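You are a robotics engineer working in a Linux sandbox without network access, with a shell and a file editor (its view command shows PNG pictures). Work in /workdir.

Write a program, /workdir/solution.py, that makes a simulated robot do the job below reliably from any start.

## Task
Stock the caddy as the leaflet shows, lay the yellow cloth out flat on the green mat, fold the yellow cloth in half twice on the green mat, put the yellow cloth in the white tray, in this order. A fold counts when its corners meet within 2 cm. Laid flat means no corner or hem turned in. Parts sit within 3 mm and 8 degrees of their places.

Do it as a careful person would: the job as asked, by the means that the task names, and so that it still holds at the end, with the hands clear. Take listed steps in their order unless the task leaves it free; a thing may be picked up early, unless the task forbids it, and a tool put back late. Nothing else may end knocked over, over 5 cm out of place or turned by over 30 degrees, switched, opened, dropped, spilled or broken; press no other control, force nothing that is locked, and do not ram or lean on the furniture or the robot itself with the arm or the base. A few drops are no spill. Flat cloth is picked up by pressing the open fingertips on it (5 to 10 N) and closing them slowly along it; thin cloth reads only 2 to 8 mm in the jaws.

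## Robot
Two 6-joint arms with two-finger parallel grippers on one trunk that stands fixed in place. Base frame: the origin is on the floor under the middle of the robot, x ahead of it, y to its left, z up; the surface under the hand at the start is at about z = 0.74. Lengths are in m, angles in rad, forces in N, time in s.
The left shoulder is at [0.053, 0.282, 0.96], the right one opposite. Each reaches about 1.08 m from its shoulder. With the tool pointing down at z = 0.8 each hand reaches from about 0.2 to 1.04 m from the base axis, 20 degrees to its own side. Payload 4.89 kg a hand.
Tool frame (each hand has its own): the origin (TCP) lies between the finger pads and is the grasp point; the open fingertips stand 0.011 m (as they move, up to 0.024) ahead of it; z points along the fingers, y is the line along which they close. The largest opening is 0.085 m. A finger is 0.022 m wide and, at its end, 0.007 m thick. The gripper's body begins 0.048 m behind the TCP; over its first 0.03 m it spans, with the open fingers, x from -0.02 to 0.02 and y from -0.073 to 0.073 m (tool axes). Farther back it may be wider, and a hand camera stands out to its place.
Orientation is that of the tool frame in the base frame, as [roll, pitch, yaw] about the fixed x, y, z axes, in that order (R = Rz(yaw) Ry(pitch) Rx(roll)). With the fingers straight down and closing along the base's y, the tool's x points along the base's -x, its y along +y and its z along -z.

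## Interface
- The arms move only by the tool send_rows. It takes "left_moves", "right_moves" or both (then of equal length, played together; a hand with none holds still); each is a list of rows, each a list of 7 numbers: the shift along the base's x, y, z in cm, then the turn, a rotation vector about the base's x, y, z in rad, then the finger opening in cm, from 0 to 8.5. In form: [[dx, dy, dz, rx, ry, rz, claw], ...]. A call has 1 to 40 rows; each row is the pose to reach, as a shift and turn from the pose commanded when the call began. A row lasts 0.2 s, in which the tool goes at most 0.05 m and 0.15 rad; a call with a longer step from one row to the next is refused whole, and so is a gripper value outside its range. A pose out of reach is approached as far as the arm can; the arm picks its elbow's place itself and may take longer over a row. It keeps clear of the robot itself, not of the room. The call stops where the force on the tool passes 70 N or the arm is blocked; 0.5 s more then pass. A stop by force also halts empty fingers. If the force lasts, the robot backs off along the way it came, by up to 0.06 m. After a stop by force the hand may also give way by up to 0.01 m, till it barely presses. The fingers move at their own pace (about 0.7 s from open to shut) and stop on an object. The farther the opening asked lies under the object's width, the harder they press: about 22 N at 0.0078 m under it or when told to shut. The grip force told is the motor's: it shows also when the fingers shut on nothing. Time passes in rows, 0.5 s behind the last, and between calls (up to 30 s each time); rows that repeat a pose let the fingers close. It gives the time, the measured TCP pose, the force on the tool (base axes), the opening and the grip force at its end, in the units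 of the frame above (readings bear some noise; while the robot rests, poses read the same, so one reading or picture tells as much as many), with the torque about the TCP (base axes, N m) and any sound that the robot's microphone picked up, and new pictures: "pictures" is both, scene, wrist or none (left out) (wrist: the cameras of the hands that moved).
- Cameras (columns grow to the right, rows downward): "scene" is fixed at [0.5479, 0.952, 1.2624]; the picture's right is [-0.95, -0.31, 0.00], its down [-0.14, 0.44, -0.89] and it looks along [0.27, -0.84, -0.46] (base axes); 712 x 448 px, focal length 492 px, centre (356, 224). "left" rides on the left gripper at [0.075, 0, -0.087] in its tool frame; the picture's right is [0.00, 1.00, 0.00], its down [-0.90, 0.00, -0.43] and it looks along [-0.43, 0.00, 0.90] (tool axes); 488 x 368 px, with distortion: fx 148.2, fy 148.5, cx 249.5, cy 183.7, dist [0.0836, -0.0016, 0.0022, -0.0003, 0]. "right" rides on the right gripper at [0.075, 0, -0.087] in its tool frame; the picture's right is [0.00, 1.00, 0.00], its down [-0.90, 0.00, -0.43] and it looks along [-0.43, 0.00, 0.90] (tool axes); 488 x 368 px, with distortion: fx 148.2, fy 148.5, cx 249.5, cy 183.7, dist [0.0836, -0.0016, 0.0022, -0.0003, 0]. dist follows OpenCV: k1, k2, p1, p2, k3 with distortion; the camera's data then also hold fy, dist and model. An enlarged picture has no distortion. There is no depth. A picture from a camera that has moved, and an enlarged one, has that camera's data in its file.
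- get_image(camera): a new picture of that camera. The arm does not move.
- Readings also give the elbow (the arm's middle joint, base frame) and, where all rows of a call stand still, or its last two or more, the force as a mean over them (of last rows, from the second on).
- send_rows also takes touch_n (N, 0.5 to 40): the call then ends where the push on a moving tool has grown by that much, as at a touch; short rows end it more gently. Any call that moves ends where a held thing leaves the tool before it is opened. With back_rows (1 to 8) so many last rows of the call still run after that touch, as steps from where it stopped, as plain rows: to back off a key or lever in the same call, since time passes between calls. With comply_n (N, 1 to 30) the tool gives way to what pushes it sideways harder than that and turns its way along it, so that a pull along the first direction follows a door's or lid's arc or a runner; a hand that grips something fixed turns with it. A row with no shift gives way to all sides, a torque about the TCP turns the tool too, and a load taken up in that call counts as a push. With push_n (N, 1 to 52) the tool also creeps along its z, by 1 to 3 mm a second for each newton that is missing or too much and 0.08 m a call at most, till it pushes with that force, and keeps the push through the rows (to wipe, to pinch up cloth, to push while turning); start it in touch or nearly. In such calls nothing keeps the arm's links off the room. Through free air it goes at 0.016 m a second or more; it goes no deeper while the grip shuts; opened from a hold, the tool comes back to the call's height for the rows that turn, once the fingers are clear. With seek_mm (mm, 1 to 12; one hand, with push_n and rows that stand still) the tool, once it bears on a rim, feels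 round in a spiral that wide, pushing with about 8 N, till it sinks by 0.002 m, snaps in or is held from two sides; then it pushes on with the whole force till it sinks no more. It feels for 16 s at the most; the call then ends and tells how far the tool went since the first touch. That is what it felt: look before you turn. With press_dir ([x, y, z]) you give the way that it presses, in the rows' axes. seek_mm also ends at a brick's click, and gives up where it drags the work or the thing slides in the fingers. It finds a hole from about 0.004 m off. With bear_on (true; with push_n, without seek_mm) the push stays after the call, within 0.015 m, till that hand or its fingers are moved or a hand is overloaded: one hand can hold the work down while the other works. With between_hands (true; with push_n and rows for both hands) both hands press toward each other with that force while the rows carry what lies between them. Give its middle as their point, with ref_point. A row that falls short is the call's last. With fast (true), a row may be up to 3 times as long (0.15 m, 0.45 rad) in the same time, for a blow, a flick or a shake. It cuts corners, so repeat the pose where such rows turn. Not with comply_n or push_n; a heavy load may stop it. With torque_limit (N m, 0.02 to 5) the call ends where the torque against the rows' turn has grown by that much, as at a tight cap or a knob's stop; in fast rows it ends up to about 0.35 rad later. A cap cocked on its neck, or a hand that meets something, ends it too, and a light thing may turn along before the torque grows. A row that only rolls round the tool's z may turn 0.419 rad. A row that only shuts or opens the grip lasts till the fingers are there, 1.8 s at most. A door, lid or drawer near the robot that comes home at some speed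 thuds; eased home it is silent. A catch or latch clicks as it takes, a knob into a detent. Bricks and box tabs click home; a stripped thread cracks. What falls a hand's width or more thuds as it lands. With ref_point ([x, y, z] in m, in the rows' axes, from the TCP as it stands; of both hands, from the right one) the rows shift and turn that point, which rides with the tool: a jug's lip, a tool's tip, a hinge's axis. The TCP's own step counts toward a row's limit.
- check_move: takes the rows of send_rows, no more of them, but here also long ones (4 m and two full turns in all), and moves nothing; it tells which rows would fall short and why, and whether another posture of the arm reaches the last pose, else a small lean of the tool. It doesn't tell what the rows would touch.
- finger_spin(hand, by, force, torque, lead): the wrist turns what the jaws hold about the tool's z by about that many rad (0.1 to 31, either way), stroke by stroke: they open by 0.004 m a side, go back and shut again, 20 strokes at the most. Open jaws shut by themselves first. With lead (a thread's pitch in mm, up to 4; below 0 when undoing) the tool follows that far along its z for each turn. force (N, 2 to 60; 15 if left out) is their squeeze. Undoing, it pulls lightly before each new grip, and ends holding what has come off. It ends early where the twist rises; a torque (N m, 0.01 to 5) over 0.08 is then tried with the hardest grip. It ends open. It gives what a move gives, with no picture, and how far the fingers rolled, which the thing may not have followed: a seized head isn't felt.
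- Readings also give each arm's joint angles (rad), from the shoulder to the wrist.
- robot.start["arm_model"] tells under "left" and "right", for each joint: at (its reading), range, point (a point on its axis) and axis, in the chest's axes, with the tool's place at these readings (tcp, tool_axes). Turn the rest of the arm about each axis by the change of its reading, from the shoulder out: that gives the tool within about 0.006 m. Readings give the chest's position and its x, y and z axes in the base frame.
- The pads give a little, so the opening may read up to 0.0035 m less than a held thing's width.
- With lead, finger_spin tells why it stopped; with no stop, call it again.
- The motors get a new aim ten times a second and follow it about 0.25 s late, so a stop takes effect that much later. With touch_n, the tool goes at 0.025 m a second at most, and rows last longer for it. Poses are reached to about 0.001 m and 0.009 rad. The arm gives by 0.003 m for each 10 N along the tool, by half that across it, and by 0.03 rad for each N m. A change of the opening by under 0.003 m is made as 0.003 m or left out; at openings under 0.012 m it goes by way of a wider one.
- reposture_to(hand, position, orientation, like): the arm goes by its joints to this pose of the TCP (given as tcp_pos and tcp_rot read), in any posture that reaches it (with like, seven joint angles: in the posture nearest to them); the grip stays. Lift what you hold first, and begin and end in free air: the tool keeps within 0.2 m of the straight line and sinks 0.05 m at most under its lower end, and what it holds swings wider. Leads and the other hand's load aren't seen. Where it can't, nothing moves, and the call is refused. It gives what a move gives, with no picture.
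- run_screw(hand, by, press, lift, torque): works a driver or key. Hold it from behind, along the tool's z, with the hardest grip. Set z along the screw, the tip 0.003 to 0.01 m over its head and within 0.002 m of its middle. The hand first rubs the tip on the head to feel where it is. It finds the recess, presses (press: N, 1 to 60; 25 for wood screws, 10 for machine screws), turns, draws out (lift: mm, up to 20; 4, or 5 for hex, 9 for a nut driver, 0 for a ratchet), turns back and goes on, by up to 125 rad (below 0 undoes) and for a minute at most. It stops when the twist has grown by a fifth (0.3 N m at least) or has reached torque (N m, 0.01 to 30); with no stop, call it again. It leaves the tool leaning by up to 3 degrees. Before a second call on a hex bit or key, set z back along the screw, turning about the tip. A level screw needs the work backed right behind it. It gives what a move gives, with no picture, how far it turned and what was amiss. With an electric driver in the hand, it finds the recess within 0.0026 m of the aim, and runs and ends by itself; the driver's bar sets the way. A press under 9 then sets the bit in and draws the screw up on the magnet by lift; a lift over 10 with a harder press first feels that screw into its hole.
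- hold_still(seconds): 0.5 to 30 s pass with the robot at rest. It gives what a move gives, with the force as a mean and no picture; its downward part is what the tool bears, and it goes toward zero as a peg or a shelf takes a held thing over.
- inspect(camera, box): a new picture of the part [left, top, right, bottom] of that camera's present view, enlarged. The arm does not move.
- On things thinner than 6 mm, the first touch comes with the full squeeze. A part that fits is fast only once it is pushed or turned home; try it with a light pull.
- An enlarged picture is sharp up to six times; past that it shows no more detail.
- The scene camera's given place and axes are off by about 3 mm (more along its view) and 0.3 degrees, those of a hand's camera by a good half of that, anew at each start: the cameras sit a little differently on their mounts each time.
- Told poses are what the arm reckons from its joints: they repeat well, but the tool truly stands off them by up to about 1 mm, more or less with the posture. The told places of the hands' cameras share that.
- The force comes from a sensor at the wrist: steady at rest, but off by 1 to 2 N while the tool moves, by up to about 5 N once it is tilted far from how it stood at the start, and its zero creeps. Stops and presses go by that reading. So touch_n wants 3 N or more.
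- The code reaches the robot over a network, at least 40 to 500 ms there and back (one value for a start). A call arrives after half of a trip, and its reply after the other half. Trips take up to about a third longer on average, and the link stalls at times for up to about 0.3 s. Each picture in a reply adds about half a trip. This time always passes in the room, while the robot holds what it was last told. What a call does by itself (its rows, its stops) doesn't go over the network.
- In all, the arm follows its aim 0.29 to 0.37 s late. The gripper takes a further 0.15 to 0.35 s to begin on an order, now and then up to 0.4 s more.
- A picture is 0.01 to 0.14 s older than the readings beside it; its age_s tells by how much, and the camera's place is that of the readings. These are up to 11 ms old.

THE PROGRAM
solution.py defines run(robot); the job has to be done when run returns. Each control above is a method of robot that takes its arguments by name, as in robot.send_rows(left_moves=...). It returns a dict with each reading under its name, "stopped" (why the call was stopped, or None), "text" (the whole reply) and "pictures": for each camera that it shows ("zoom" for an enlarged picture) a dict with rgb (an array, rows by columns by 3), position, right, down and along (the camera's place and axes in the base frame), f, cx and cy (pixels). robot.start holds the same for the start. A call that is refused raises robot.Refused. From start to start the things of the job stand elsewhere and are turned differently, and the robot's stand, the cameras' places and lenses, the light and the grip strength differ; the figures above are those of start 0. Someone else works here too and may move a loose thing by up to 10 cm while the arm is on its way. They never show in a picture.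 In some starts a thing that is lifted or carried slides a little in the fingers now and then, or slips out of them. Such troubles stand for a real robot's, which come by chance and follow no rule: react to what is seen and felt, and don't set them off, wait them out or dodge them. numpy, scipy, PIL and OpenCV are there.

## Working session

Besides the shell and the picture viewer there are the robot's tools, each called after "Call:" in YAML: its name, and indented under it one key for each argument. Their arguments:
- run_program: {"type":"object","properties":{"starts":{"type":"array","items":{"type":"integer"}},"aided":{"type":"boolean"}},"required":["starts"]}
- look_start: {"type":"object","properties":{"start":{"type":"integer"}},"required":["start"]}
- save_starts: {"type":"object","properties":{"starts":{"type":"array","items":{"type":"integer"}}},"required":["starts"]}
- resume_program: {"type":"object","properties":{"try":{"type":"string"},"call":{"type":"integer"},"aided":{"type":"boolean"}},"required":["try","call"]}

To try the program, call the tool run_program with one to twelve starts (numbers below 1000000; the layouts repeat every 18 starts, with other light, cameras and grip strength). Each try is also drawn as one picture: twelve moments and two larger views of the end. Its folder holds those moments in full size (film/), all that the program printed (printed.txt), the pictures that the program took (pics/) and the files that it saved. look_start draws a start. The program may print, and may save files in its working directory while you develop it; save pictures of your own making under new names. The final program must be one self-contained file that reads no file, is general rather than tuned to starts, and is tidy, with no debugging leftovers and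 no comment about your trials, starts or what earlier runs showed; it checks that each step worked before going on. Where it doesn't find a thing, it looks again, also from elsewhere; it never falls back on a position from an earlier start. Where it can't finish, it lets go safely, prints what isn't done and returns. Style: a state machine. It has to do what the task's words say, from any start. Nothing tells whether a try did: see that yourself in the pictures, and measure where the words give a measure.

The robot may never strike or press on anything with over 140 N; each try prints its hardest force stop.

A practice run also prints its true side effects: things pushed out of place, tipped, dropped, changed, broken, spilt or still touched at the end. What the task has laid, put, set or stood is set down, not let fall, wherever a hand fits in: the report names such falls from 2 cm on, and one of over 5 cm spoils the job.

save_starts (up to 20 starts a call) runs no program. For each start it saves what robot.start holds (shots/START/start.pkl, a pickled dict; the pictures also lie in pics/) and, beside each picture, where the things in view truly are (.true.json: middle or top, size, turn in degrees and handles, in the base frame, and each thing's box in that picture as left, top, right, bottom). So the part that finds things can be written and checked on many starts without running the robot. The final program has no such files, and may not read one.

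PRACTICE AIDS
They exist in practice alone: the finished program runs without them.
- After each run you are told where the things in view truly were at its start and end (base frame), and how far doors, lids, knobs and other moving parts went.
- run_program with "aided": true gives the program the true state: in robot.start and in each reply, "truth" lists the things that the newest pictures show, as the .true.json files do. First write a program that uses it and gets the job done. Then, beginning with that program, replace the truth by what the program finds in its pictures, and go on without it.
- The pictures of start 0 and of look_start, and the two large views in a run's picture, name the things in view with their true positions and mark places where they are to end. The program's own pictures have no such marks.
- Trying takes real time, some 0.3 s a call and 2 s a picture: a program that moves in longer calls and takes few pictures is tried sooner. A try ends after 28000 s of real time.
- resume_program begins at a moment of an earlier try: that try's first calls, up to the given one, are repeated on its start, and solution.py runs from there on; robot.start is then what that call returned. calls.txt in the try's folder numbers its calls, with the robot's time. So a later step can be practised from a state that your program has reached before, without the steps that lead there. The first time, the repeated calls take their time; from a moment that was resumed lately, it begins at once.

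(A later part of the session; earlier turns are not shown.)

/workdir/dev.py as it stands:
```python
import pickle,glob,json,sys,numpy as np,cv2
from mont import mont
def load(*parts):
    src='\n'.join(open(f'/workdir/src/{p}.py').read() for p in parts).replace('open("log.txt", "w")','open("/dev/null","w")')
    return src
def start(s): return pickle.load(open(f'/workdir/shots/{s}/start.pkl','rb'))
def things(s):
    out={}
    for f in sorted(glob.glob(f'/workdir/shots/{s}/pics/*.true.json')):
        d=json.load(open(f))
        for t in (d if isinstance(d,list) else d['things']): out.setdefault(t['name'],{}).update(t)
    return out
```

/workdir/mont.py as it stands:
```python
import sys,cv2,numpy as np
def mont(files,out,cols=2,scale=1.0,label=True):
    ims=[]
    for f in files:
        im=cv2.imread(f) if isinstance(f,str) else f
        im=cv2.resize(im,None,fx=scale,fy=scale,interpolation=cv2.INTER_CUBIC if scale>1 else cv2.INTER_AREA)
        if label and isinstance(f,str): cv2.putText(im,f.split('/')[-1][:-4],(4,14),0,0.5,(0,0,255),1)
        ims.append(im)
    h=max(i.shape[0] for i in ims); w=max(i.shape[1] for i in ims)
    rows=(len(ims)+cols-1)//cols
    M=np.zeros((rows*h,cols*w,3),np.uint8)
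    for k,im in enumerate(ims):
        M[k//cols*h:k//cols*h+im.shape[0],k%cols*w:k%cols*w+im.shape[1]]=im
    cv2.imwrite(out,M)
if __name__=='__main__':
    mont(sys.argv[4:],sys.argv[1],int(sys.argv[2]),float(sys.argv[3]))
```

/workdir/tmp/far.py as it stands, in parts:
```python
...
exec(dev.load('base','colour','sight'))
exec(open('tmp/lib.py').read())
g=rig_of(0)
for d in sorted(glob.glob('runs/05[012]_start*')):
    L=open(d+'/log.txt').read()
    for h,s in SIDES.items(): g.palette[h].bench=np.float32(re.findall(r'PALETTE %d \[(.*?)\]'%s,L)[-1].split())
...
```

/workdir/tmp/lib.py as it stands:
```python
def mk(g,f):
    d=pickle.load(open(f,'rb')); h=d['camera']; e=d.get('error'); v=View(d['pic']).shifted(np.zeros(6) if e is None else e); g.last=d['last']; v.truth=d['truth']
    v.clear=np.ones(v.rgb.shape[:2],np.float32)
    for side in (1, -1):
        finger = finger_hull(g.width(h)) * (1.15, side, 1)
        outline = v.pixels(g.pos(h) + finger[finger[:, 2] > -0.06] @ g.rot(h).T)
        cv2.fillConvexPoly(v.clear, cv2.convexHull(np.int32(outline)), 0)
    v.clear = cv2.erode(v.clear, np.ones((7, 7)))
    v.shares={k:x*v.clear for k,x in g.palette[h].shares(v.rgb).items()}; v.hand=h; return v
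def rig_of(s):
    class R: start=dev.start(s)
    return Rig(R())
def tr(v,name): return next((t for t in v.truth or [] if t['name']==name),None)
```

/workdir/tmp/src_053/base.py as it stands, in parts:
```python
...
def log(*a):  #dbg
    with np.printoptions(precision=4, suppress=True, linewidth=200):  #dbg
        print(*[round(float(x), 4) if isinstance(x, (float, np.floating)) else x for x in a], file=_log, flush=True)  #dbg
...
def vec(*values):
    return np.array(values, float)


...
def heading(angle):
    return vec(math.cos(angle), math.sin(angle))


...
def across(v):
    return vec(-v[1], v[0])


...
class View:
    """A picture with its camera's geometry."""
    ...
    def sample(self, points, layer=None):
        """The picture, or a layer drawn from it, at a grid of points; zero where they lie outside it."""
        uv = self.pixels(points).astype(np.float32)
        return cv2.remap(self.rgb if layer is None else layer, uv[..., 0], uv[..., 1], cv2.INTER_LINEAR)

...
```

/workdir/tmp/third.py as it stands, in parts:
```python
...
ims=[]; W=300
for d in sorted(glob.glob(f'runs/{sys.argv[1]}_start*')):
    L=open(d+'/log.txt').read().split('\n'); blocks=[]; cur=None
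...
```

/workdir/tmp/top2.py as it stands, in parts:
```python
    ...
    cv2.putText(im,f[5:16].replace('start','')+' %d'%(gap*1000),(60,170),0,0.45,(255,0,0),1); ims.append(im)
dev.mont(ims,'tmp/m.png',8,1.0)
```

Call:
run_program:
  starts: [100,101,102,103,104,105,106,107,108,109,110,111]

```text
start 100: the program ran to its end; ended at 1132 s after 556 calls; force stops 0; side effects: none; picture: runs/053_start100/film.png
truly, at the start (base frame, m): air blower middle [0.734, 0.259, 0.802], turned 102.0 degrees; acetone dropper middle [0.725, 0.153, 0.785], turned 93.0 degrees; alcohol dropper middle [0.834, 0.199, 0.785], turned -170.0 degrees; swab tube middle [0.687, 0.407, 0.787], turned 177.0 degrees; inspection loupe middle [0.82, 0.273, 0.763], turned -50.0 degrees; lens tissue pack middle [0.787, 0.384, 0.771], turned 70.0 degrees; finger cot tub middle [0.778, 0.156, 0.765], turned -6.0 degrees; lens brush middle [0.678, 0.325, 0.786], turned -95.0 degrees; yellow cloth middle [0.754, -0.436, 0.761], its own corners [[0.717, -0.351, 0.748], [0.794, -0.381, 0.741], [0.807, -0.393, 0.754], [0.671, -0.487, 0.741]], 24% lying open; green mat top [0.87, -0.07, 0.742], turned -90.0 degrees; white tray top [0.981, -0.402, 0.744], turned -92.0 degrees
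truly, at the end (base frame, m): air blower middle [0.971, 0.374, 0.81], turned 100.0 degrees; acetone dropper middle [0.971, 0.306, 0.793], turned 140.0 degrees; alcohol dropper middle [0.971, 0.249, 0.793], turned -127.0 degrees; swab tube middle [0.971, 0.195, 0.795], turned 177.0 degrees; inspection loupe middle [0.905, 0.383, 0.771], turned -23.0 degrees; lens tissue pack middle [0.905, 0.308, 0.779], turned 91.0 degrees; finger cot tub middle [0.906, 0.238, 0.773], turned -6.0 degrees; lens brush middle [0.905, 0.191, 0.794], turned -44.0 degrees; yellow cloth middle [0.974, -0.405, 0.749], its own corners [[0.916, -0.322, 0.751], [0.922, -0.322, 0.748], [0.921, -0.321, 0.746], [0.915, -0.329, 0.754]], 26% lying open; green mat top [0.87, -0.07, 0.742], turned -90.0 degrees; white tray top [0.981, -0.402, 0.744], turned -92.0 degrees
truly, parts that move: brown mailer right inner wall turns from 90 (shut) to 0 (open) degrees: -0 at the start, -0 to -0 on the way, -0 at the end; brown mailer right wall top turns from 90 (shut) to 0 (open) degrees: -0 at the start, -0 to -0 on the way, -0 at the end
first_corner: the cloth hangs bunched
second_corner: the cloth slipped from the left hand
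All done.

start 101: the program ran to its end; ended at 637 s after 391 calls; force stops 0; side effects: none; picture: runs/053_start101/film.png
truly, at the start (base frame, m): air blower middle [0.764, 0.437, 0.802], turned 108.0 degrees; acetone dropper middle [0.629, 0.471, 0.785], turned 69.0 degrees; alcohol dropper middle [0.787, 0.182, 0.785], turned 60.0 degrees; swab tube middle [0.779, 0.236, 0.787], turned -88.0 degrees; inspection loupe middle [0.695, 0.23, 0.763], turned -20.0 degrees; lens tissue pack middle [0.693, 0.56, 0.771], turned 158.0 degrees; finger cot tub middle [0.676, 0.358, 0.765], turned 23.0 degrees; lens brush middle [0.747, 0.302, 0.786], turned -121.0 degrees; yellow cloth middle [0.703, -0.34, 0.759], its own corners [[0.666, -0.254, 0.741], [0.743, -0.28, 0.744], [0.758, -0.297, 0.752], [0.592, -0.385, 0.741]], 25% lying open; green mat top [0.82, -0.02, 0.742], turned -90.0 degrees; white tray top [0.976, -0.361, 0.744], turned -105.0 degrees; cleaning caddy middle [0.89, 0.34, 0.754], turned -90.0 degrees; white tray middle [0.976, -0.361, 0.752], turned -105.0 degrees
truly, at the end (base frame, m): air blower middle [0.922, 0.425, 0.81], turned 108.0 degrees; acetone dropper middle [0.921, 0.356, 0.793], turned 69.0 degrees; alcohol dropper middle [0.921, 0.299, 0.793], turned 60.0 degrees; swab tube middle [0.921, 0.245, 0.795], turned -89.0 degrees; inspection loupe middle [0.856, 0.433, 0.771], turned 6.0 degrees; lens tissue pack middle [0.856, 0.358, 0.779], turned 90.0 degrees; finger cot tub middle [0.857, 0.288, 0.773], turned 23.0 degrees; lens brush middle [0.855, 0.241, 0.794], turned -69.0 degrees; yellow cloth middle [0.976, -0.355, 0.752], its own corners [[0.953, -0.256, 0.745], [0.957, -0.26, 0.747],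 [0.955, -0.259, 0.748], [0.947, -0.269, 0.75]], 24% lying open; green mat top [0.82, -0.02, 0.742], turned -90.0 degrees; white tray top [0.976, -0.361, 0.744], turned -105.0 degrees; cleaning caddy middle [0.89, 0.34, 0.754], turned -90.0 degrees
truly, parts that move: brown mailer right inner wall turns from 90 (shut) to 0 (open) degrees: -0 at the start, -0 to -0 on the way, -0 at the end; brown mailer right wall top turns from 90 (shut) to 0 (open) degrees: -0 at the start, -0 to -0 on the way, -0 at the end; brown mailer right outer wall turns from 90 (shut) to 0 (open) degrees: -0 at the start, -0 to -0 on the way, -0 at the end
All done.

start 102: the program ran to its end; ended at 1356 s after 793 calls; force stops 1, the hardest at 70 N; side effects: none; picture: runs/053_start102/film.png
truly, at the start (base frame, m): air blower middle [0.679, 0.272, 0.802], turned 70.0 degrees; acetone dropper middle [0.778, 0.231, 0.785], turned -68.0 degrees; alcohol dropper middle [0.637, 0.196, 0.785], turned -85.0 degrees; swab tube middle [0.749, 0.386, 0.787], turned 45.0 degrees; inspection loupe middle [0.746, 0.445, 0.763], turned -90.0 degrees; lens tissue pack middle [0.773, 0.527, 0.771], turned -158.0 degrees; finger cot tub middle [0.688, 0.181, 0.765], turned 7.0 degrees; lens brush middle [0.686, 0.385, 0.786], turned -54.0 degrees; yellow cloth middle [0.72, -0.392, 0.758], its own corners [[0.67, -0.303, 0.747], [0.749, -0.299, 0.741], [0.777, -0.355, 0.747], [0.67, -0.495, 0.741]], 28% lying open; green mat top [0.82, -0.02, 0.742], turned -90.0 degrees; white tray top [0.992, -0.363, 0.744], turned -79.0 degrees
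truly, at the end (base frame, m): air blower middle [0.922, 0.426, 0.81], turned 70.0 degrees; acetone dropper middle [0.921, 0.356, 0.793], turned -68.0 degrees; alcohol dropper middle [0.921, 0.299, 0.793], turned -85.0 degrees; swab tube middle [0.921, 0.245, 0.795], turned 45.0 degrees; inspection loupe middle [0.855, 0.433, 0.771], turned -65.0 degrees; lens tissue pack middle [0.856, 0.359, 0.779], turned -90.0 degrees; finger cot tub middle [0.855, 0.288, 0.773], turned 7.0 degrees; lens brush middle [0.855, 0.241, 0.794], turned -10.0 degrees; yellow cloth middle [0.856, -0.08, 0.752], its own corners [[0.705, -0.071, 0.743], [0.705, -0.045, 0.743], [0.984, -0.055, 0.746], [0.94, -0.093, 0.743]], 34% lying open; green mat top [0.82, -0.02, 0.742], turned -90.0 degrees; white tray top [0.992, -0.363, 0.744], turned -79.0 degrees; cleaning caddy middle [0.89, 0.34, 0.754], turned -90.0 degrees
truly, parts that move: brown mailer right inner wall turns from 90 (shut) to 0 (open) degrees: -0 at the start, -0 to -0 on the way, -0 at the end; brown mailer right wall top turns from 90 (shut) to 0 (open) degrees: -0 at the start, -0 to -0 on the way, -0 at the end; brown mailer right outer wall turns from 90 (shut) to 0 (open) degrees: -0 at the start, -0 to -0 on the way, -0 at the end
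put: the lens brush doesn't go into its pocket
check_tray: the folds have come apart
first_corner: the cloth hangs bunched
pick_up: the pinch raised no ridge
check_flat: a corner is turned in
fold_twice: stopped in row 3 (right hand): the force on the tool passed its limit at 70 N (the readings are from after the stop); the commanded pose is now the measured one
Not done: laying the cloth out flat, folding it twice, putting it in the tray

start 103: the program ran to its end; ended at 645 s after 367 calls; force stops 0; side effects: none; picture: runs/053_start103/film.png
truly, at the start (base frame, m): air blower middle [0.806, 0.394, 0.802], turned -130.0 degrees; acetone dropper middle [0.722, 0.611, 0.785], turned -41.0 degrees; alcohol dropper middle [0.688, 0.271, 0.785], turned -43.0 degrees; swab tube middle [0.787, 0.563, 0.787], turned -155.0 degrees; inspection loupe middle [0.791, 0.263, 0.763], turned -55.0 degrees; lens tissue pack middle [0.879, 0.571, 0.771], turned 177.0 degrees; finger cot tub middle [0.716, 0.395, 0.765], turned -154.0 degrees; lens brush middle [0.817, 0.481, 0.786], turned -117.0 degrees; yellow cloth middle [0.781, -0.27, 0.76], its own corners [[0.754, -0.182, 0.741], [0.827, -0.222, 0.742], [0.833, -0.233, 0.752], [0.67, -0.313, 0.741]], 24% lying open; green mat top [0.87, 0.03, 0.742], turned -90.0 degrees; white tray top [1.002, -0.316, 0.744], turned -107.0 degrees
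truly, at the end (base frame, m): air blower middle [0.968, 0.478, 0.81], turned -130.0 degrees; acetone dropper middle [0.969, 0.406, 0.793], turned 2.0 degrees; alcohol dropper middle [0.969, 0.35, 0.793], turned 0.0 degrees; swab tube middle [0.97, 0.296, 0.795], turned -111.0 degrees; inspection loupe middle [0.902, 0.482, 0.771], turned -29.0 degrees; lens tissue pack middle [0.902, 0.41, 0.779], turned 91.0 degrees; finger cot tub middle [0.904, 0.339, 0.773], turned -103.0 degrees; lens brush middle [0.904, 0.291, 0.794], turned -66.0 degrees; yellow cloth middle [0.995, -0.313, 0.749], its own corners [[0.969, -0.22, 0.756], [0.967, -0.222, 0.753], [0.961, -0.218, 0.746], [0.967, -0.224, 0.756]], 26% lying open; green mat top [0.87, 0.03, 0.742], turned -90.0 degrees; white tray top [1.002, -0.316, 0.744], turned -107.0 degrees
truly, parts that move: brown mailer right inner wall turns from 90 (shut) to 0 (open) degrees: -0 at the start, -0 to -0 on the way, -0 at the end; brown mailer right back ear turns from 90 (shut) to 0 (open) degrees: 0 at the start, 0 to 0 on the way, 0 at the end; brown mailer right lid wing turns from 90 (shut) to 0 (open) degrees: 0 at the start, 0 to 0 on the way, 0 at the end
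All done.

start 104: the program ran to its end; ended at 591 s after 355 calls; force stops 0; side effects: none; picture: runs/053_start104/film.png
truly, at the start (base frame, m): air blower middle [0.647, 0.483, 0.802], turned -121.0 degrees; acetone dropper middle [0.803, 0.476, 0.785], turned 111.0 degrees; alcohol dropper middle [0.703, 0.154, 0.785], turned 174.0 degrees; swab tube middle [0.786, 0.225, 0.787], turned -109.0 degrees; inspection loupe middle [0.64, 0.284, 0.763], turned -9.0 degrees; lens tissue pack middle [0.684, 0.221, 0.771], turned 13.0 degrees; finger cot tub middle [0.731, 0.372, 0.765], turned -57.0 degrees; lens brush middle [0.642, 0.35, 0.786], turned -96.0 degrees; yellow cloth middle [0.713, -0.432, 0.759], its own corners [[0.677, -0.341, 0.752], [0.752, -0.339, 0.741], [0.762, -0.392, 0.765], [0.614, -0.478, 0.741]], 28% lying open; green mat top [0.82, -0.07, 0.742], turned -90.0 degrees; white tray top [0.988, -0.386, 0.744], turned -69.0 degrees; white tray middle [0.988, -0.386, 0.752], turned -69.0 degrees; cleaning caddy middle [0.89, 0.29, 0.754], turned -90.0 degrees
truly, at the end (base frame, m): air blower middle [0.922, 0.375, 0.81], turned -121.0 degrees; acetone dropper middle [0.921, 0.306, 0.793], turned 111.0 degrees; alcohol dropper middle [0.922, 0.249, 0.793], turned 174.0 degrees; swab tube middle [0.921, 0.195, 0.795], turned -110.0 degrees; inspection loupe middle [0.855, 0.382, 0.771], turned -9.0 degrees; lens tissue pack middle [0.856, 0.307, 0.779], turned 90.0 degrees; finger cot tub middle [0.857, 0.238, 0.773], turned -14.0 degrees; lens brush middle [0.856, 0.19, 0.794], turned -45.0 degrees; yellow cloth middle [0.978, -0.389, 0.749], its own corners [[0.895, -0.329, 0.745], [0.897, -0.33, 0.747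], [0.896, -0.33, 0.748], [0.898, -0.338, 0.752]], 25% lying open; green mat top [0.82, -0.07, 0.742], turned -90.0 degrees; white tray top [0.988, -0.386, 0.744], turned -69.0 degrees; cleaning caddy middle [0.89, 0.29, 0.754], turned -90.0 degrees
truly, parts that move: brown mailer right inner wall turns from 90 (shut) to 0 (open) degrees: -0 at the start, -0 to -0 on the way, -0 at the end; brown mailer right wall top turns from 90 (shut) to 0 (open) degrees: -0 at the start, -0 to -0 on the way, -0 at the end; brown mailer right outer wall turns from 90 (shut) to 0 (open) degrees: -0 at the start, -0 to -0 on the way, -0 at the end; brown mailer right back ear turns from 90 (shut) to 0 (open) degrees: 0 at the start, 0 to 0 on the way, 0 at the end
All done.

start 105: the program ran to its end; ended at 951 s after 622 calls; force stops 0; side effects: none; picture: runs/053_start105/film.png
truly, at the start (base frame, m): air blower middle [0.759, 0.368, 0.802], turned 1.0 degrees; acetone dropper middle [0.714, 0.24, 0.785], turned -163.0 degrees; alcohol dropper middle [0.642, 0.5, 0.785], turned -103.0 degrees; swab tube middle [0.651, 0.339, 0.787], turned 159.0 degrees; inspection loupe middle [0.78, 0.459, 0.763], turned -40.0 degrees; lens tissue pack middle [0.708, 0.457, 0.771], turned -65.0 degrees; finger cot tub middle [0.777, 0.255, 0.765], turned -57.0 degrees; lens brush middle [0.633, 0.414, 0.786], turned -116.0 degrees; yellow cloth middle [0.731, -0.31, 0.759], its own corners [[0.7, -0.223, 0.749], [0.776, -0.261, 0.741], [0.789, -0.271, 0.763], [0.63, -0.357, 0.741]], 27% lying open; green mat top [0.82, -0.02, 0.742], turned -90.0 degrees; white tray top [0.974, -0.36, 0.744], turned -95.0 degrees; cleaning caddy middle [0.89, 0.34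, 0.754], turned -90.0 degrees
truly, at the end (base frame, m): air blower middle [0.922, 0.425, 0.81], turned 1.0 degrees; acetone dropper middle [0.922, 0.355, 0.793], turned -163.0 degrees; alcohol dropper middle [0.921, 0.298, 0.793], turned -103.0 degrees; swab tube middle [0.92, 0.244, 0.795], turned 159.0 degrees; inspection loupe middle [0.856, 0.433, 0.771], turned -3.0 degrees; lens tissue pack middle [0.855, 0.359, 0.779], turned -90.0 degrees; finger cot tub middle [0.855, 0.288, 0.773], turned -58.0 degrees; lens brush middle [0.854, 0.241, 0.794], turned -65.0 degrees; yellow cloth middle [0.963, -0.359, 0.749], its own corners [[0.907, -0.272, 0.748], [0.912, -0.275, 0.747], [0.911, -0.272, 0.745], [0.902, -0.286, 0.752]], 25% lying open; green mat top [0.82, -0.02, 0.742], turned -90.0 degrees; white tray top [0.974, -0.36, 0.744], turned -95.0 degrees; cleaning caddy middle [0.889, 0.34, 0.754], turned -90.0 degrees
truly, parts that move: brown mailer right inner wall turns from 90 (shut) to 0 (open) degrees: -0 at the start, -0 to -0 on the way, -0 at the end; brown mailer right wall top turns from 90 (shut) to 0 (open) degrees: -0 at the start, -0 to -0 on the way, -0 at the end; brown mailer right outer wall turns from 90 (shut) to 0 (open) degrees: -0 at the start, -0 to -0 on the way, -0 at the end; brown mailer right back ear turns from 90 (shut) to 0 (open) degrees: 0 at the start, 0 to 0 on the way, 0 at the end; brown mailer right lid wing turns from 90 (shut) to 0 (open) degrees: 0 at the start, 0 to 0 on the way, 0 at the end
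take: the inspection loupe has moved
check_folds: the corners of the second fold don't meet
All done.

start 106: the program ran to its end; ended at 1292 s after 784 calls; force stops 0; side effects: none; picture: runs/053_start106/film.png
truly, at the start (base frame, m): air blower middle [0.794, 0.257, 0.802], turned -64.0 degrees; acetone dropper middle [0.699, 0.428, 0.785], turned -167.0 degrees; alcohol dropper middle [0.662, 0.134, 0.785], turned -87.0 degrees; swab tube middle [0.783, 0.162, 0.787], turned 123.0 degrees; inspection loupe middle [0.707, 0.202, 0.763], turned -107.0 degrees; lens tissue pack middle [0.778, 0.399, 0.771], turned -89.0 degrees; finger cot tub middle [0.715, 0.139, 0.765], turned -90.0 degrees; lens brush middle [0.727, 0.345, 0.786], turned -80.0 degrees; yellow cloth middle [0.775, -0.428, 0.759], its own corners [[0.732, -0.338, 0.746], [0.802, -0.37, 0.741], [0.82, -0.393, 0.755], [0.683, -0.495, 0.744]], 27% lying open; green mat top [0.87, -0.07, 0.742], turned -90.0 degrees; white tray top [0.998, -0.416, 0.744], turned -94.0 degrees; white tray middle [0.998, -0.416, 0.752], turned -94.0 degrees
truly, at the end (base frame, m): air blower middle [0.972, 0.375, 0.81], turned -64.0 degrees; acetone dropper middle [0.971, 0.306, 0.793], turned -124.0 degrees; alcohol dropper middle [0.971, 0.249, 0.793], turned -44.0 degrees; swab tube middle [0.971, 0.194, 0.795], turned 123.0 degrees; inspection loupe middle [0.905, 0.383, 0.771], turned -108.0 degrees; lens tissue pack middle [0.905, 0.308, 0.779], turned -90.0 degrees; finger cot tub middle [0.905, 0.239, 0.773], turned -39.0 degrees; lens brush middle [0.905, 0.191, 0.794], turned -28.0 degrees; yellow cloth middle [0.991, -0.416, 0.749], its own corners [[0.942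, -0.324, 0.751], [0.938, -0.337, 0.753], [0.943, -0.327, 0.745], [0.944, -0.333, 0.747]], 26% lying open; green mat top [0.87, -0.07, 0.742], turned -90.0 degrees; white tray top [0.998, -0.416, 0.744], turned -94.0 degrees
truly, parts that move: brown mailer right inner wall turns from 90 (shut) to 0 (open) degrees: -0 at the start, -0 to -0 on the way, -0 at the end; brown mailer right wall top turns from 90 (shut) to 0 (open) degrees: -0 at the start, -0 to -0 on the way, -0 at the end; brown mailer right outer wall turns from 90 (shut) to 0 (open) degrees: -0 at the start, -0 to -0 on the way, -0 at the end
fold_twice: the corners of the first fold don't meet
check_tray: the folds have come apart
All done.

start 107: the program ran to its end; ended at 723 s after 441 calls; force stops 0; side effects: none; picture: runs/053_start107/film.png
truly, at the start (base frame, m): air blower middle [0.676, 0.33, 0.802], turned -2.0 degrees; acetone dropper middle [0.728, 0.593, 0.785], turned 71.0 degrees; alcohol dropper middle [0.741, 0.317, 0.785], turned -140.0 degrees; swab tube middle [0.792, 0.563, 0.787], turned 125.0 degrees; inspection loupe middle [0.762, 0.238, 0.763], turned 16.0 degrees; lens tissue pack middle [0.768, 0.439, 0.771], turned 40.0 degrees; finger cot tub middle [0.659, 0.476, 0.765], turned -86.0 degrees; lens brush middle [0.698, 0.403, 0.786], turned -71.0 degrees; yellow cloth middle [0.727, -0.405, 0.759], its own corners [[0.695, -0.316, 0.745], [0.756, -0.347, 0.741], [0.781, -0.371, 0.757], [0.64, -0.485, 0.741]], 26% lying open; green mat top [0.82, -0.02, 0.742], turned -90.0 degrees; white tray top [0.947, -0.345, 0.744], turned -77.0 degrees; cleaning caddy middle [0.89, 0.34, 0.754], turned -90.0 degrees; white tray middle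 [0.947, -0.345, 0.752], turned -77.0 degrees
truly, at the end (base frame, m): air blower middle [0.922, 0.426, 0.81], turned -2.0 degrees; acetone dropper middle [0.922, 0.356, 0.793], turned 71.0 degrees; alcohol dropper middle [0.921, 0.299, 0.793], turned -140.0 degrees; swab tube middle [0.921, 0.245, 0.795], turned 125.0 degrees; inspection loupe middle [0.856, 0.433, 0.771], turned 43.0 degrees; lens tissue pack middle [0.857, 0.357, 0.779], turned 90.0 degrees; finger cot tub middle [0.855, 0.289, 0.773], turned -34.0 degrees; lens brush middle [0.855, 0.239, 0.794], turned -20.0 degrees; yellow cloth middle [0.939, -0.351, 0.749], its own corners [[0.863, -0.28, 0.745], [0.867, -0.282, 0.747], [0.867, -0.28, 0.749], [0.871, -0.295, 0.756]], 25% lying open; green mat top [0.82, -0.02, 0.742], turned -90.0 degrees; white tray top [0.947, -0.345, 0.744], turned -77.0 degrees; cleaning caddy middle [0.89, 0.34, 0.754], turned -90.0 degrees
truly, parts that move: brown mailer right inner wall turns from 90 (shut) to 0 (open) degrees: -0 at the start, -0 to -0 on the way, -0 at the end; brown mailer right wall top turns from 90 (shut) to 0 (open) degrees: -0 at the start, -0 to -0 on the way, -0 at the end; brown mailer right back ear turns from 90 (shut) to 0 (open) degrees: 0 at the start, 0 to 0 on the way, 0 at the end; brown mailer right outer wall turns from 90 (shut) to 0 (open) degrees: -0 at the start, -0 to -0 on the way, -0 at the end
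first_corner: the cloth hangs bunched
All done.

start 108: the program ran to its end; ended at 1392 s after 867 calls; force stops 0; side effects: none; picture: runs/053_start108/film.png
truly, at the start (base frame, m): air blower middle [0.714, 0.305, 0.802], turned -87.0 degrees; acetone dropper middle [0.736, 0.206, 0.785], turned 82.0 degrees; alcohol dropper middle [0.827, 0.185, 0.785], turned 103.0 degrees; swab tube middle [0.786, 0.275, 0.787], turned 131.0 degrees; inspection loupe middle [0.674, 0.237, 0.763], turned -80.0 degrees; lens tissue pack middle [0.709, 0.521, 0.771], turned 114.0 degrees; finger cot tub middle [0.777, 0.381, 0.765], turned -3.0 degrees; lens brush middle [0.696, 0.436, 0.786], turned -100.0 degrees; yellow cloth middle [0.731, -0.386, 0.759], its own corners [[0.697, -0.3, 0.741], [0.743, -0.351, 0.741], [0.735, -0.356, 0.778], [0.627, -0.472, 0.741]], 29% lying open; green mat top [0.82, -0.02, 0.742], turned -90.0 degrees; white tray top [0.999, -0.338, 0.744], turned -70.0 degrees; cleaning caddy middle [0.89, 0.34, 0.754], turned -90.0 degrees
truly, at the end (base frame, m): air blower middle [0.922, 0.425, 0.81], turned -88.0 degrees; acetone dropper middle [0.921, 0.355, 0.793], turned 82.0 degrees; alcohol dropper middle [0.921, 0.297, 0.793], turned 146.0 degrees; swab tube middle [0.921, 0.243, 0.795], turned 131.0 degrees; inspection loupe middle [0.855, 0.431, 0.771], turned -55.0 degrees; lens tissue pack middle [0.856, 0.358, 0.779], turned 90.0 degrees; finger cot tub middle [0.855, 0.288, 0.773], turned -3.0 degrees; lens brush middle [0.855, 0.239, 0.794], turned -48.0 degrees; yellow cloth middle [0.813, -0.023, 0.744], its own corners [[0.962, -0.169, 0.745], [0.94, 0.106, 0.743], [0.663, 0.121, 0.745],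 [0.667, -0.173, 0.743]], 97% lying open; green mat top [0.82, -0.02, 0.742], turned -90.0 degrees; white tray top [0.999, -0.338, 0.744], turned -70.0 degrees; cleaning caddy middle [0.89, 0.34, 0.754], turned -90.0 degrees
truly, parts that move: brown mailer right inner wall turns from 90 (shut) to 0 (open) degrees: -0 at the start, -0 to -0 on the way, -0 at the end; brown mailer right wall top turns from 90 (shut) to 0 (open) degrees: -0 at the start, -0 to -0 on the way, -0 at the end; brown mailer right outer wall turns from 90 (shut) to 0 (open) degrees: -0 at the start, -0 to -0 on the way, -0 at the end
check_flat: the cloth doesn't lie as it should
second_corner: the second corner doesn't trail open
check_flat: the cloth doesn't lie as it should
second_corner: the second corner doesn't trail open
check_flat: a corner is turned in
Not done: laying the cloth out flat, folding it twice, putting it in the tray

start 109: the program ran to its end; ended at 1439 s after 819 calls; force stops 0; side effects: none; picture: runs/053_start109/film.png
truly, at the start (base frame, m): air blower middle [0.829, 0.534, 0.802], turned 78.0 degrees; acetone dropper middle [0.76, 0.582, 0.785], turned 126.0 degrees; alcohol dropper middle [0.748, 0.435, 0.785], turned -114.0 degrees; swab tube middle [0.816, 0.217, 0.787], turned 15.0 degrees; inspection loupe middle [0.782, 0.289, 0.763], turned -80.0 degrees; lens tissue pack middle [0.706, 0.213, 0.771], turned -151.0 degrees; finger cot tub middle [0.784, 0.362, 0.765], turned 28.0 degrees; lens brush middle [0.805, 0.416, 0.786], turned -81.0 degrees; yellow cloth middle [0.774, -0.375, 0.757], its own corners [[0.737, -0.29, 0.75], [0.803, -0.334, 0.741], [0.824, -0.336, 0.752], [0.682, -0.425, 0.741]], 24% lying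 open; green mat top [0.87, -0.02, 0.742], turned -90.0 degrees; white tray top [1.061, -0.327, 0.744], turned -83.0 degrees; cleaning caddy middle [0.94, 0.34, 0.754], turned -90.0 degrees
truly, at the end (base frame, m): air blower middle [0.971, 0.424, 0.81], turned 78.0 degrees; acetone dropper middle [0.971, 0.356, 0.793], turned 169.0 degrees; alcohol dropper middle [0.971, 0.297, 0.793], turned -71.0 degrees; swab tube middle [0.972, 0.244, 0.795], turned 16.0 degrees; inspection loupe middle [0.906, 0.431, 0.771], turned -54.0 degrees; lens tissue pack middle [0.905, 0.357, 0.779], turned -90.0 degrees; finger cot tub middle [0.906, 0.287, 0.773], turned 62.0 degrees; lens brush middle [0.906, 0.24, 0.794], turned -30.0 degrees; yellow cloth middle [0.865, -0.021, 0.743], its own corners [[0.716, -0.167, 0.743], [0.999, -0.156, 0.743], [1.012, 0.129, 0.743], [0.717, 0.121, 0.743]], 100% lying open; green mat top [0.87, -0.02, 0.742], turned -90.0 degrees; white tray top [1.024, -0.335, 0.744], turned -84.0 degrees
truly, parts that move: brown mailer right inner wall turns from 90 (shut) to 0 (open) degrees: -0 at the start, -0 to -0 on the way, -0 at the end; brown mailer right wall top turns from 90 (shut) to 0 (open) degrees: -0 at the start, -0 to -0 on the way, -0 at the end; brown mailer right back ear turns from 90 (shut) to 0 (open) degrees: 0 at the start, 0 to 0 on the way, 0 at the end; brown mailer right outer wall turns from 90 (shut) to 0 (open) degrees: -0 at the start, -0 to -0 on the way, -0 at the end
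check_tray: the folds have come apart
first_corner: the cloth doesn't show
first_corner: the cloth doesn't show
first_corner: the cloth doesn't show
first_corner: the cloth doesn't show
check_flat: a corner is turned in
check_flat: a corner is turned in
Not done: laying the cloth out flat, folding it twice, putting it in the tray

start 110: the program ran to its end; ended at 1265 s after 643 calls; force stops 0; side effects: none; picture: runs/053_start110/film.png
truly, at the start (base frame, m): air blower middle [0.675, 0.298, 0.802], turned 11.0 degrees; acetone dropper middle [0.912, 0.545, 0.785], turned -122.0 degrees; alcohol dropper middle [0.726, 0.484, 0.785], turned 168.0 degrees; swab tube middle [0.782, 0.422, 0.787], turned -135.0 degrees; inspection loupe middle [0.601, 0.021, 0.763], turned 76.0 degrees; lens tissue pack middle [0.716, 0.566, 0.771], turned 134.0 degrees; finger cot tub middle [0.784, 0.277, 0.765], turned -65.0 degrees; lens brush middle [0.658, 0.426, 0.786], turned -96.0 degrees; yellow cloth middle [0.73, -0.333, 0.757], its own corners [[0.696, -0.244, 0.741], [0.782, -0.28, 0.742], [0.783, -0.289, 0.746], [0.622, -0.39, 0.741]], 26% lying open; green mat top [0.82, -0.02, 0.742], turned -90.0 degrees; white tray top [1.053, -0.322, 0.744], turned -55.0 degrees; cleaning caddy middle [0.89, 0.34, 0.754], turned -90.0 degrees; white tray middle [1.053, -0.322, 0.752], turned -55.0 degrees
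truly, at the end (base frame, m): air blower middle [0.921, 0.424, 0.81], turned 20.0 degrees; acetone dropper middle [0.921, 0.356, 0.793], turned -122.0 degrees; alcohol dropper middle [0.921, 0.298, 0.793], turned 168.0 degrees; swab tube middle [0.921, 0.243, 0.795], turned -135.0 degrees; inspection loupe middle [0.855, 0.432, 0.771], turned 104.0 degrees; lens tissue pack middle [0.855, 0.358, 0.779], turned 90.0 degrees; finger cot tub middle [0.855, 0.288, 0.773], turned -66.0 degrees; lens brush middle [0.855, 0.24, 0.794], turned 29.0 degrees; yellow cloth middle [1.014, -0.339, 0.749], its own corners [[0.923, -0.299, 0.748], [0.926, -0.314, 0.755], [0.921, -0.3, 0.745], [0.923, -0.299, 0.746]], 26% lying open; green mat top [0.82, -0.02, 0.742], turned -90.0 degrees; white tray top [1.022, -0.343, 0.744], turned -55.0 degrees; cleaning caddy middle [0.89, 0.34, 0.754], turned -90.0 degrees
truly, parts that move: brown mailer right inner wall turns from 90 (shut) to 0 (open) degrees: -0 at the start, -0 to -0 on the way, -0 at the end; brown mailer right lid wing turns from 90 (shut) to 0 (open) degrees: 0 at the start, 0 to 0 on the way, 0 at the end; brown mailer right wall top turns from 90 (shut) to 0 (open) degrees: -0 at the start, -0 to -0 on the way, -0 at the end; brown mailer right outer wall turns from 90 (shut) to 0 (open) degrees: -0 at the start, -0 to -0 on the way, -0 at the end
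put: stopped in row 5 (left hand): the held thing left the tool; the commanded pose is now the measured one
fold_twice: the corners are curled up in the jaws
All done.

start 111: the program ran to its end; ended at 1199 s after 688 calls; force stops 0; side effects: none; picture: runs/053_start111/film.png
truly, at the start (base frame, m): air blower middle [0.745, 0.204, 0.802], turned 85.0 degrees; acetone dropper middle [0.623, 0.156, 0.785], turned 19.0 degrees; alcohol dropper middle [0.877, 0.483, 0.785], turned -155.0 degrees; swab tube middle [0.637, 0.403, 0.787], turned 43.0 degrees; inspection loupe middle [0.798, 0.128, 0.764], turned 34.0 degrees; lens tissue pack middle [0.653, 0.484, 0.771], turned -76.0 degrees; finger cot tub middle [0.77, 0.273, 0.765], turned 15.0 degrees; lens brush middle [0.636, 0.274, 0.786], turned -95.0 degrees; yellow cloth middle [0.739, -0.445, 0.758], its own corners [[0.695, -0.36, 0.744], [0.763, -0.383, 0.742], [0.787, -0.411, 0.759], [0.634, -0.516, 0.741]], 30% lying open; green mat top [0.82, -0.07, 0.742], turned -90.0 degrees; white tray top [1.005, -0.379, 0.744], turned -88.0 degrees
truly, at the end (base frame, m): air blower middle [0.921, 0.375, 0.81], turned 82.0 degrees; acetone dropper middle [0.921, 0.303, 0.793], turned 23.0 degrees; alcohol dropper middle [0.92, 0.248, 0.793], turned -155.0 degrees; swab tube middle [0.92, 0.192, 0.795], turned 77.0 degrees; inspection loupe middle [0.854, 0.382, 0.771], turned 60.0 degrees; lens tissue pack middle [0.854, 0.307, 0.779], turned -90.0 degrees; finger cot tub middle [0.854, 0.236, 0.773], turned 16.0 degrees; lens brush middle [0.854, 0.188, 0.794], turned 58.0 degrees; yellow cloth middle [0.995, -0.376, 0.749], its own corners [[0.936, -0.294, 0.748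], [0.938, -0.296, 0.746], [0.934, -0.297, 0.745], [0.939, -0.306, 0.756]], 26% lying open; green mat top [0.82, -0.07, 0.742], turned -90.0 degrees; white tray top [1.005, -0.379, 0.744], turned -88.0 degrees; cleaning caddy middle [0.888, 0.289, 0.754], turned -90.0 degrees
truly, parts that move: brown mailer right inner wall turns from 90 (shut) to 0 (open) degrees: -0 at the start, -0 to -0 on the way, -0 at the end; brown mailer right wall top turns from 90 (shut) to 0 (open) degrees: -0 at the start, -0 to -0 on the way, -0 at the end; brown mailer right lid wing turns from 90 (shut) to 0 (open) degrees: 0 at the start, 0 to 0 on the way, 0 at the end; brown mailer right outer wall turns from 90 (shut) to 0 (open) degrees: -0 at the start, -0 to -0 on the way, -0 at the end
put: stopped in row 9 (left hand): the held thing left the tool; the commanded pose is now the measured one
put: stopped in row 8 (left hand): the held thing left the tool; the commanded pose is now the measured one
check_tray: the folds have come apart
All done.
```

```bash
cd /workdir; for s in $(seq 100 111); do echo "== $s"; grep -E '^(FAIL|EVEN|DRAG|SHORT|TOWGRIP|STRAY .*XX)' runs/053_start$s/log.txt | sed -E 's/Sheet\(.*g\[(.*)\].*\) /g[\1] /' | cut -c1-60| tr '\n' ';' | cut -c1-900; echo; done; cat > tmp/ev.py <<'EOF'
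import sys; sys.path.insert(0,'.')
import dev,glob,pickle,re
exec(dev.load('base','colour','sight'))
exec(open('tmp/lib.py').read())
ims=[]
for d in sorted(glob.glob(f'runs/{sys.argv[1]}_start*')):
    for f in sorted(glob.glob(d+'/z*_even.pkl')):
        z=pickle.load(open(f,'rb')); v=View(z['pic']); 
        tm=[x for x in re.findall(r'TRAY \S+ \[(.*?)\] (\S+)',open(d+'/log.txt').read())][-1]; m=vec(*map(float,tm[0].split())); y=float(tm[1])
        a=np.arange(-0.115,0.115,0.0008)
        P=m-a[:,None,None]*heading(y)-a[None,:,None]*across(heading(y))
        im=v.sample(np.concatenate([P,np.full(P.shape[:2]+(1,),0.748)],-1))[:,:,::-1].copy()
        cv2.putText(im,f[14:].split('_')[0],(3,14),0,0.5,(0,0,255),1); ims.append(im)
dev.mont(ims,'tmp/m.png',5,1.0)
EOF
python3 tmp/ev.py 053
```

```text
== 100
FAIL first_corner the cloth hangs bunched;DRAG [0.6734 0.0203 0.7461] [-0.0194  0.    ];FAIL second_corner the cloth slipped from the left hand;DRAG [ 0.6941 -0.0316  0.7491] [-0.0391  0.    ];SHORT -0.0012 [0.0046 0.0073];TOWGRIP 0.0067 0.2;EVEN g[2.8 0.4 5.3 4.2] 0.0087;

== 101
SHORT 0.0055 [0.0002 0.0064];TOWGRIP 0.0037 0.12;EVEN g[2.7 0.8 5.6 4.9] 0.0138;

== 102
FAIL put the lens brush doesn't go into its pocket;SHORT 0.0052 [0.0031 0.0059];TOWGRIP 0.0072 0.3;EVEN g[3.3 8.  4.1 6.1] 0.0248;FAIL check_tray the folds have come apart;FAIL first_corner the cloth hangs bunched;FAIL pick_up the pinch raised no ridge;FAIL check_flat a corner is turned in;FAIL fold_twice stopped in row 3 (right hand): the force on ;

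== 103
SHORT 0.0006 [-0.0006  0.0037];TOWGRIP 0.0067 0.2;EVEN g[ 4.8  1.3 17.3  5. ] 0.0125;

== 104
SHORT 0.0066 [0.0018 0.0055];TOWGRIP 0.0039 0.3;EVEN g[1.9 0.9 3.  3.6] 0.0102;

== 105
FAIL take the inspection loupe has moved;SHORT 0.0194 [0.0005 0.004 ];FAIL check_folds the corners of the second fold don't meet;SHORT 0.007 [-0.0002  0.0071];TOWGRIP 0.0047 0.16;EVEN g[0.5 1.5 5.  4. ] 0.0158;

== 106
FAIL fold_twice the corners of the first fold don't meet;SHORT 0.0033 [0.0034 0.0026];TOWGRIP 0.0067 0.24;EVEN g[3.3 0.8 6.3 5.4] 0.0447;FAIL check_tray the folds have come apart;SHORT -0.0011 [0.0048 0.0062];TOWGRIP 0.0075 0.26;EVEN g[2.7 0.2 5.3 5.5] 0.0144;

== 107
DRAG [0.6315 0.0495 0.7484] [-0.025  0.   ];FAIL first_corner the cloth hangs bunched;SHORT -0.001 [0.0059 0.0073];TOWGRIP 0.0072 0.1;EVEN g[1.7 1.9 4.1 5.3] 0.016;

== 108
DRAG [ 0.656  -0.041   0.7489] [-0.05  0.  ];FAIL check_flat the cloth doesn't lie as it should;FAIL second_corner the second corner doesn't trail open;FAIL check_flat the cloth doesn't lie as it should;FAIL second_corner the second corner doesn't trail open;FAIL check_flat a corner is turned in;

== 109
SHORT 0.0 [-0.0026  0.0056];TOWGRIP 0.0045 0.42;EVEN g[3.8 3.2 3.3 5.2] 0.0206;FAIL check_tray the folds have come apart;FAIL first_corner the cloth doesn't show;FAIL first_corner the cloth doesn't show;FAIL first_corner the cloth doesn't show;FAIL first_corner the cloth doesn't show;FAIL check_flat a corner is turned in;DRAG [ 0.6759 -0.0229  0.7469] [-0.022  0.   ];FAIL check_flat a corner is turned in;

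== 110
FAIL put stopped in row 5 (left hand): the held thing left t;FAIL fold_twice the corners are curled up in the jaws;DRAG [0.6281 0.0117 0.7473] [-0.022  0.   ];SHORT 0.0065 [0.0017 0.0075];TOWGRIP 0.0038 0.52;EVEN g[1.6 1.8 4.6 4.5] 0.0148;

== 111
FAIL put stopped in row 9 (left hand): the held thing left t;FAIL put stopped in row 8 (left hand): the held thing left t;SHORT 0.0081 [0.0012 0.0051];TOWGRIP 0.0063 0.3;EVEN g[5.7 1.8 6.4 6.9] 0.0212;FAIL check_tray the folds have come apart;SHORT 0.0029 [-0.0024  0.0055];TOWGRIP 0.0037 0.3;EVEN g[3.  0.5 4.2 1.2] 0.0105;
```

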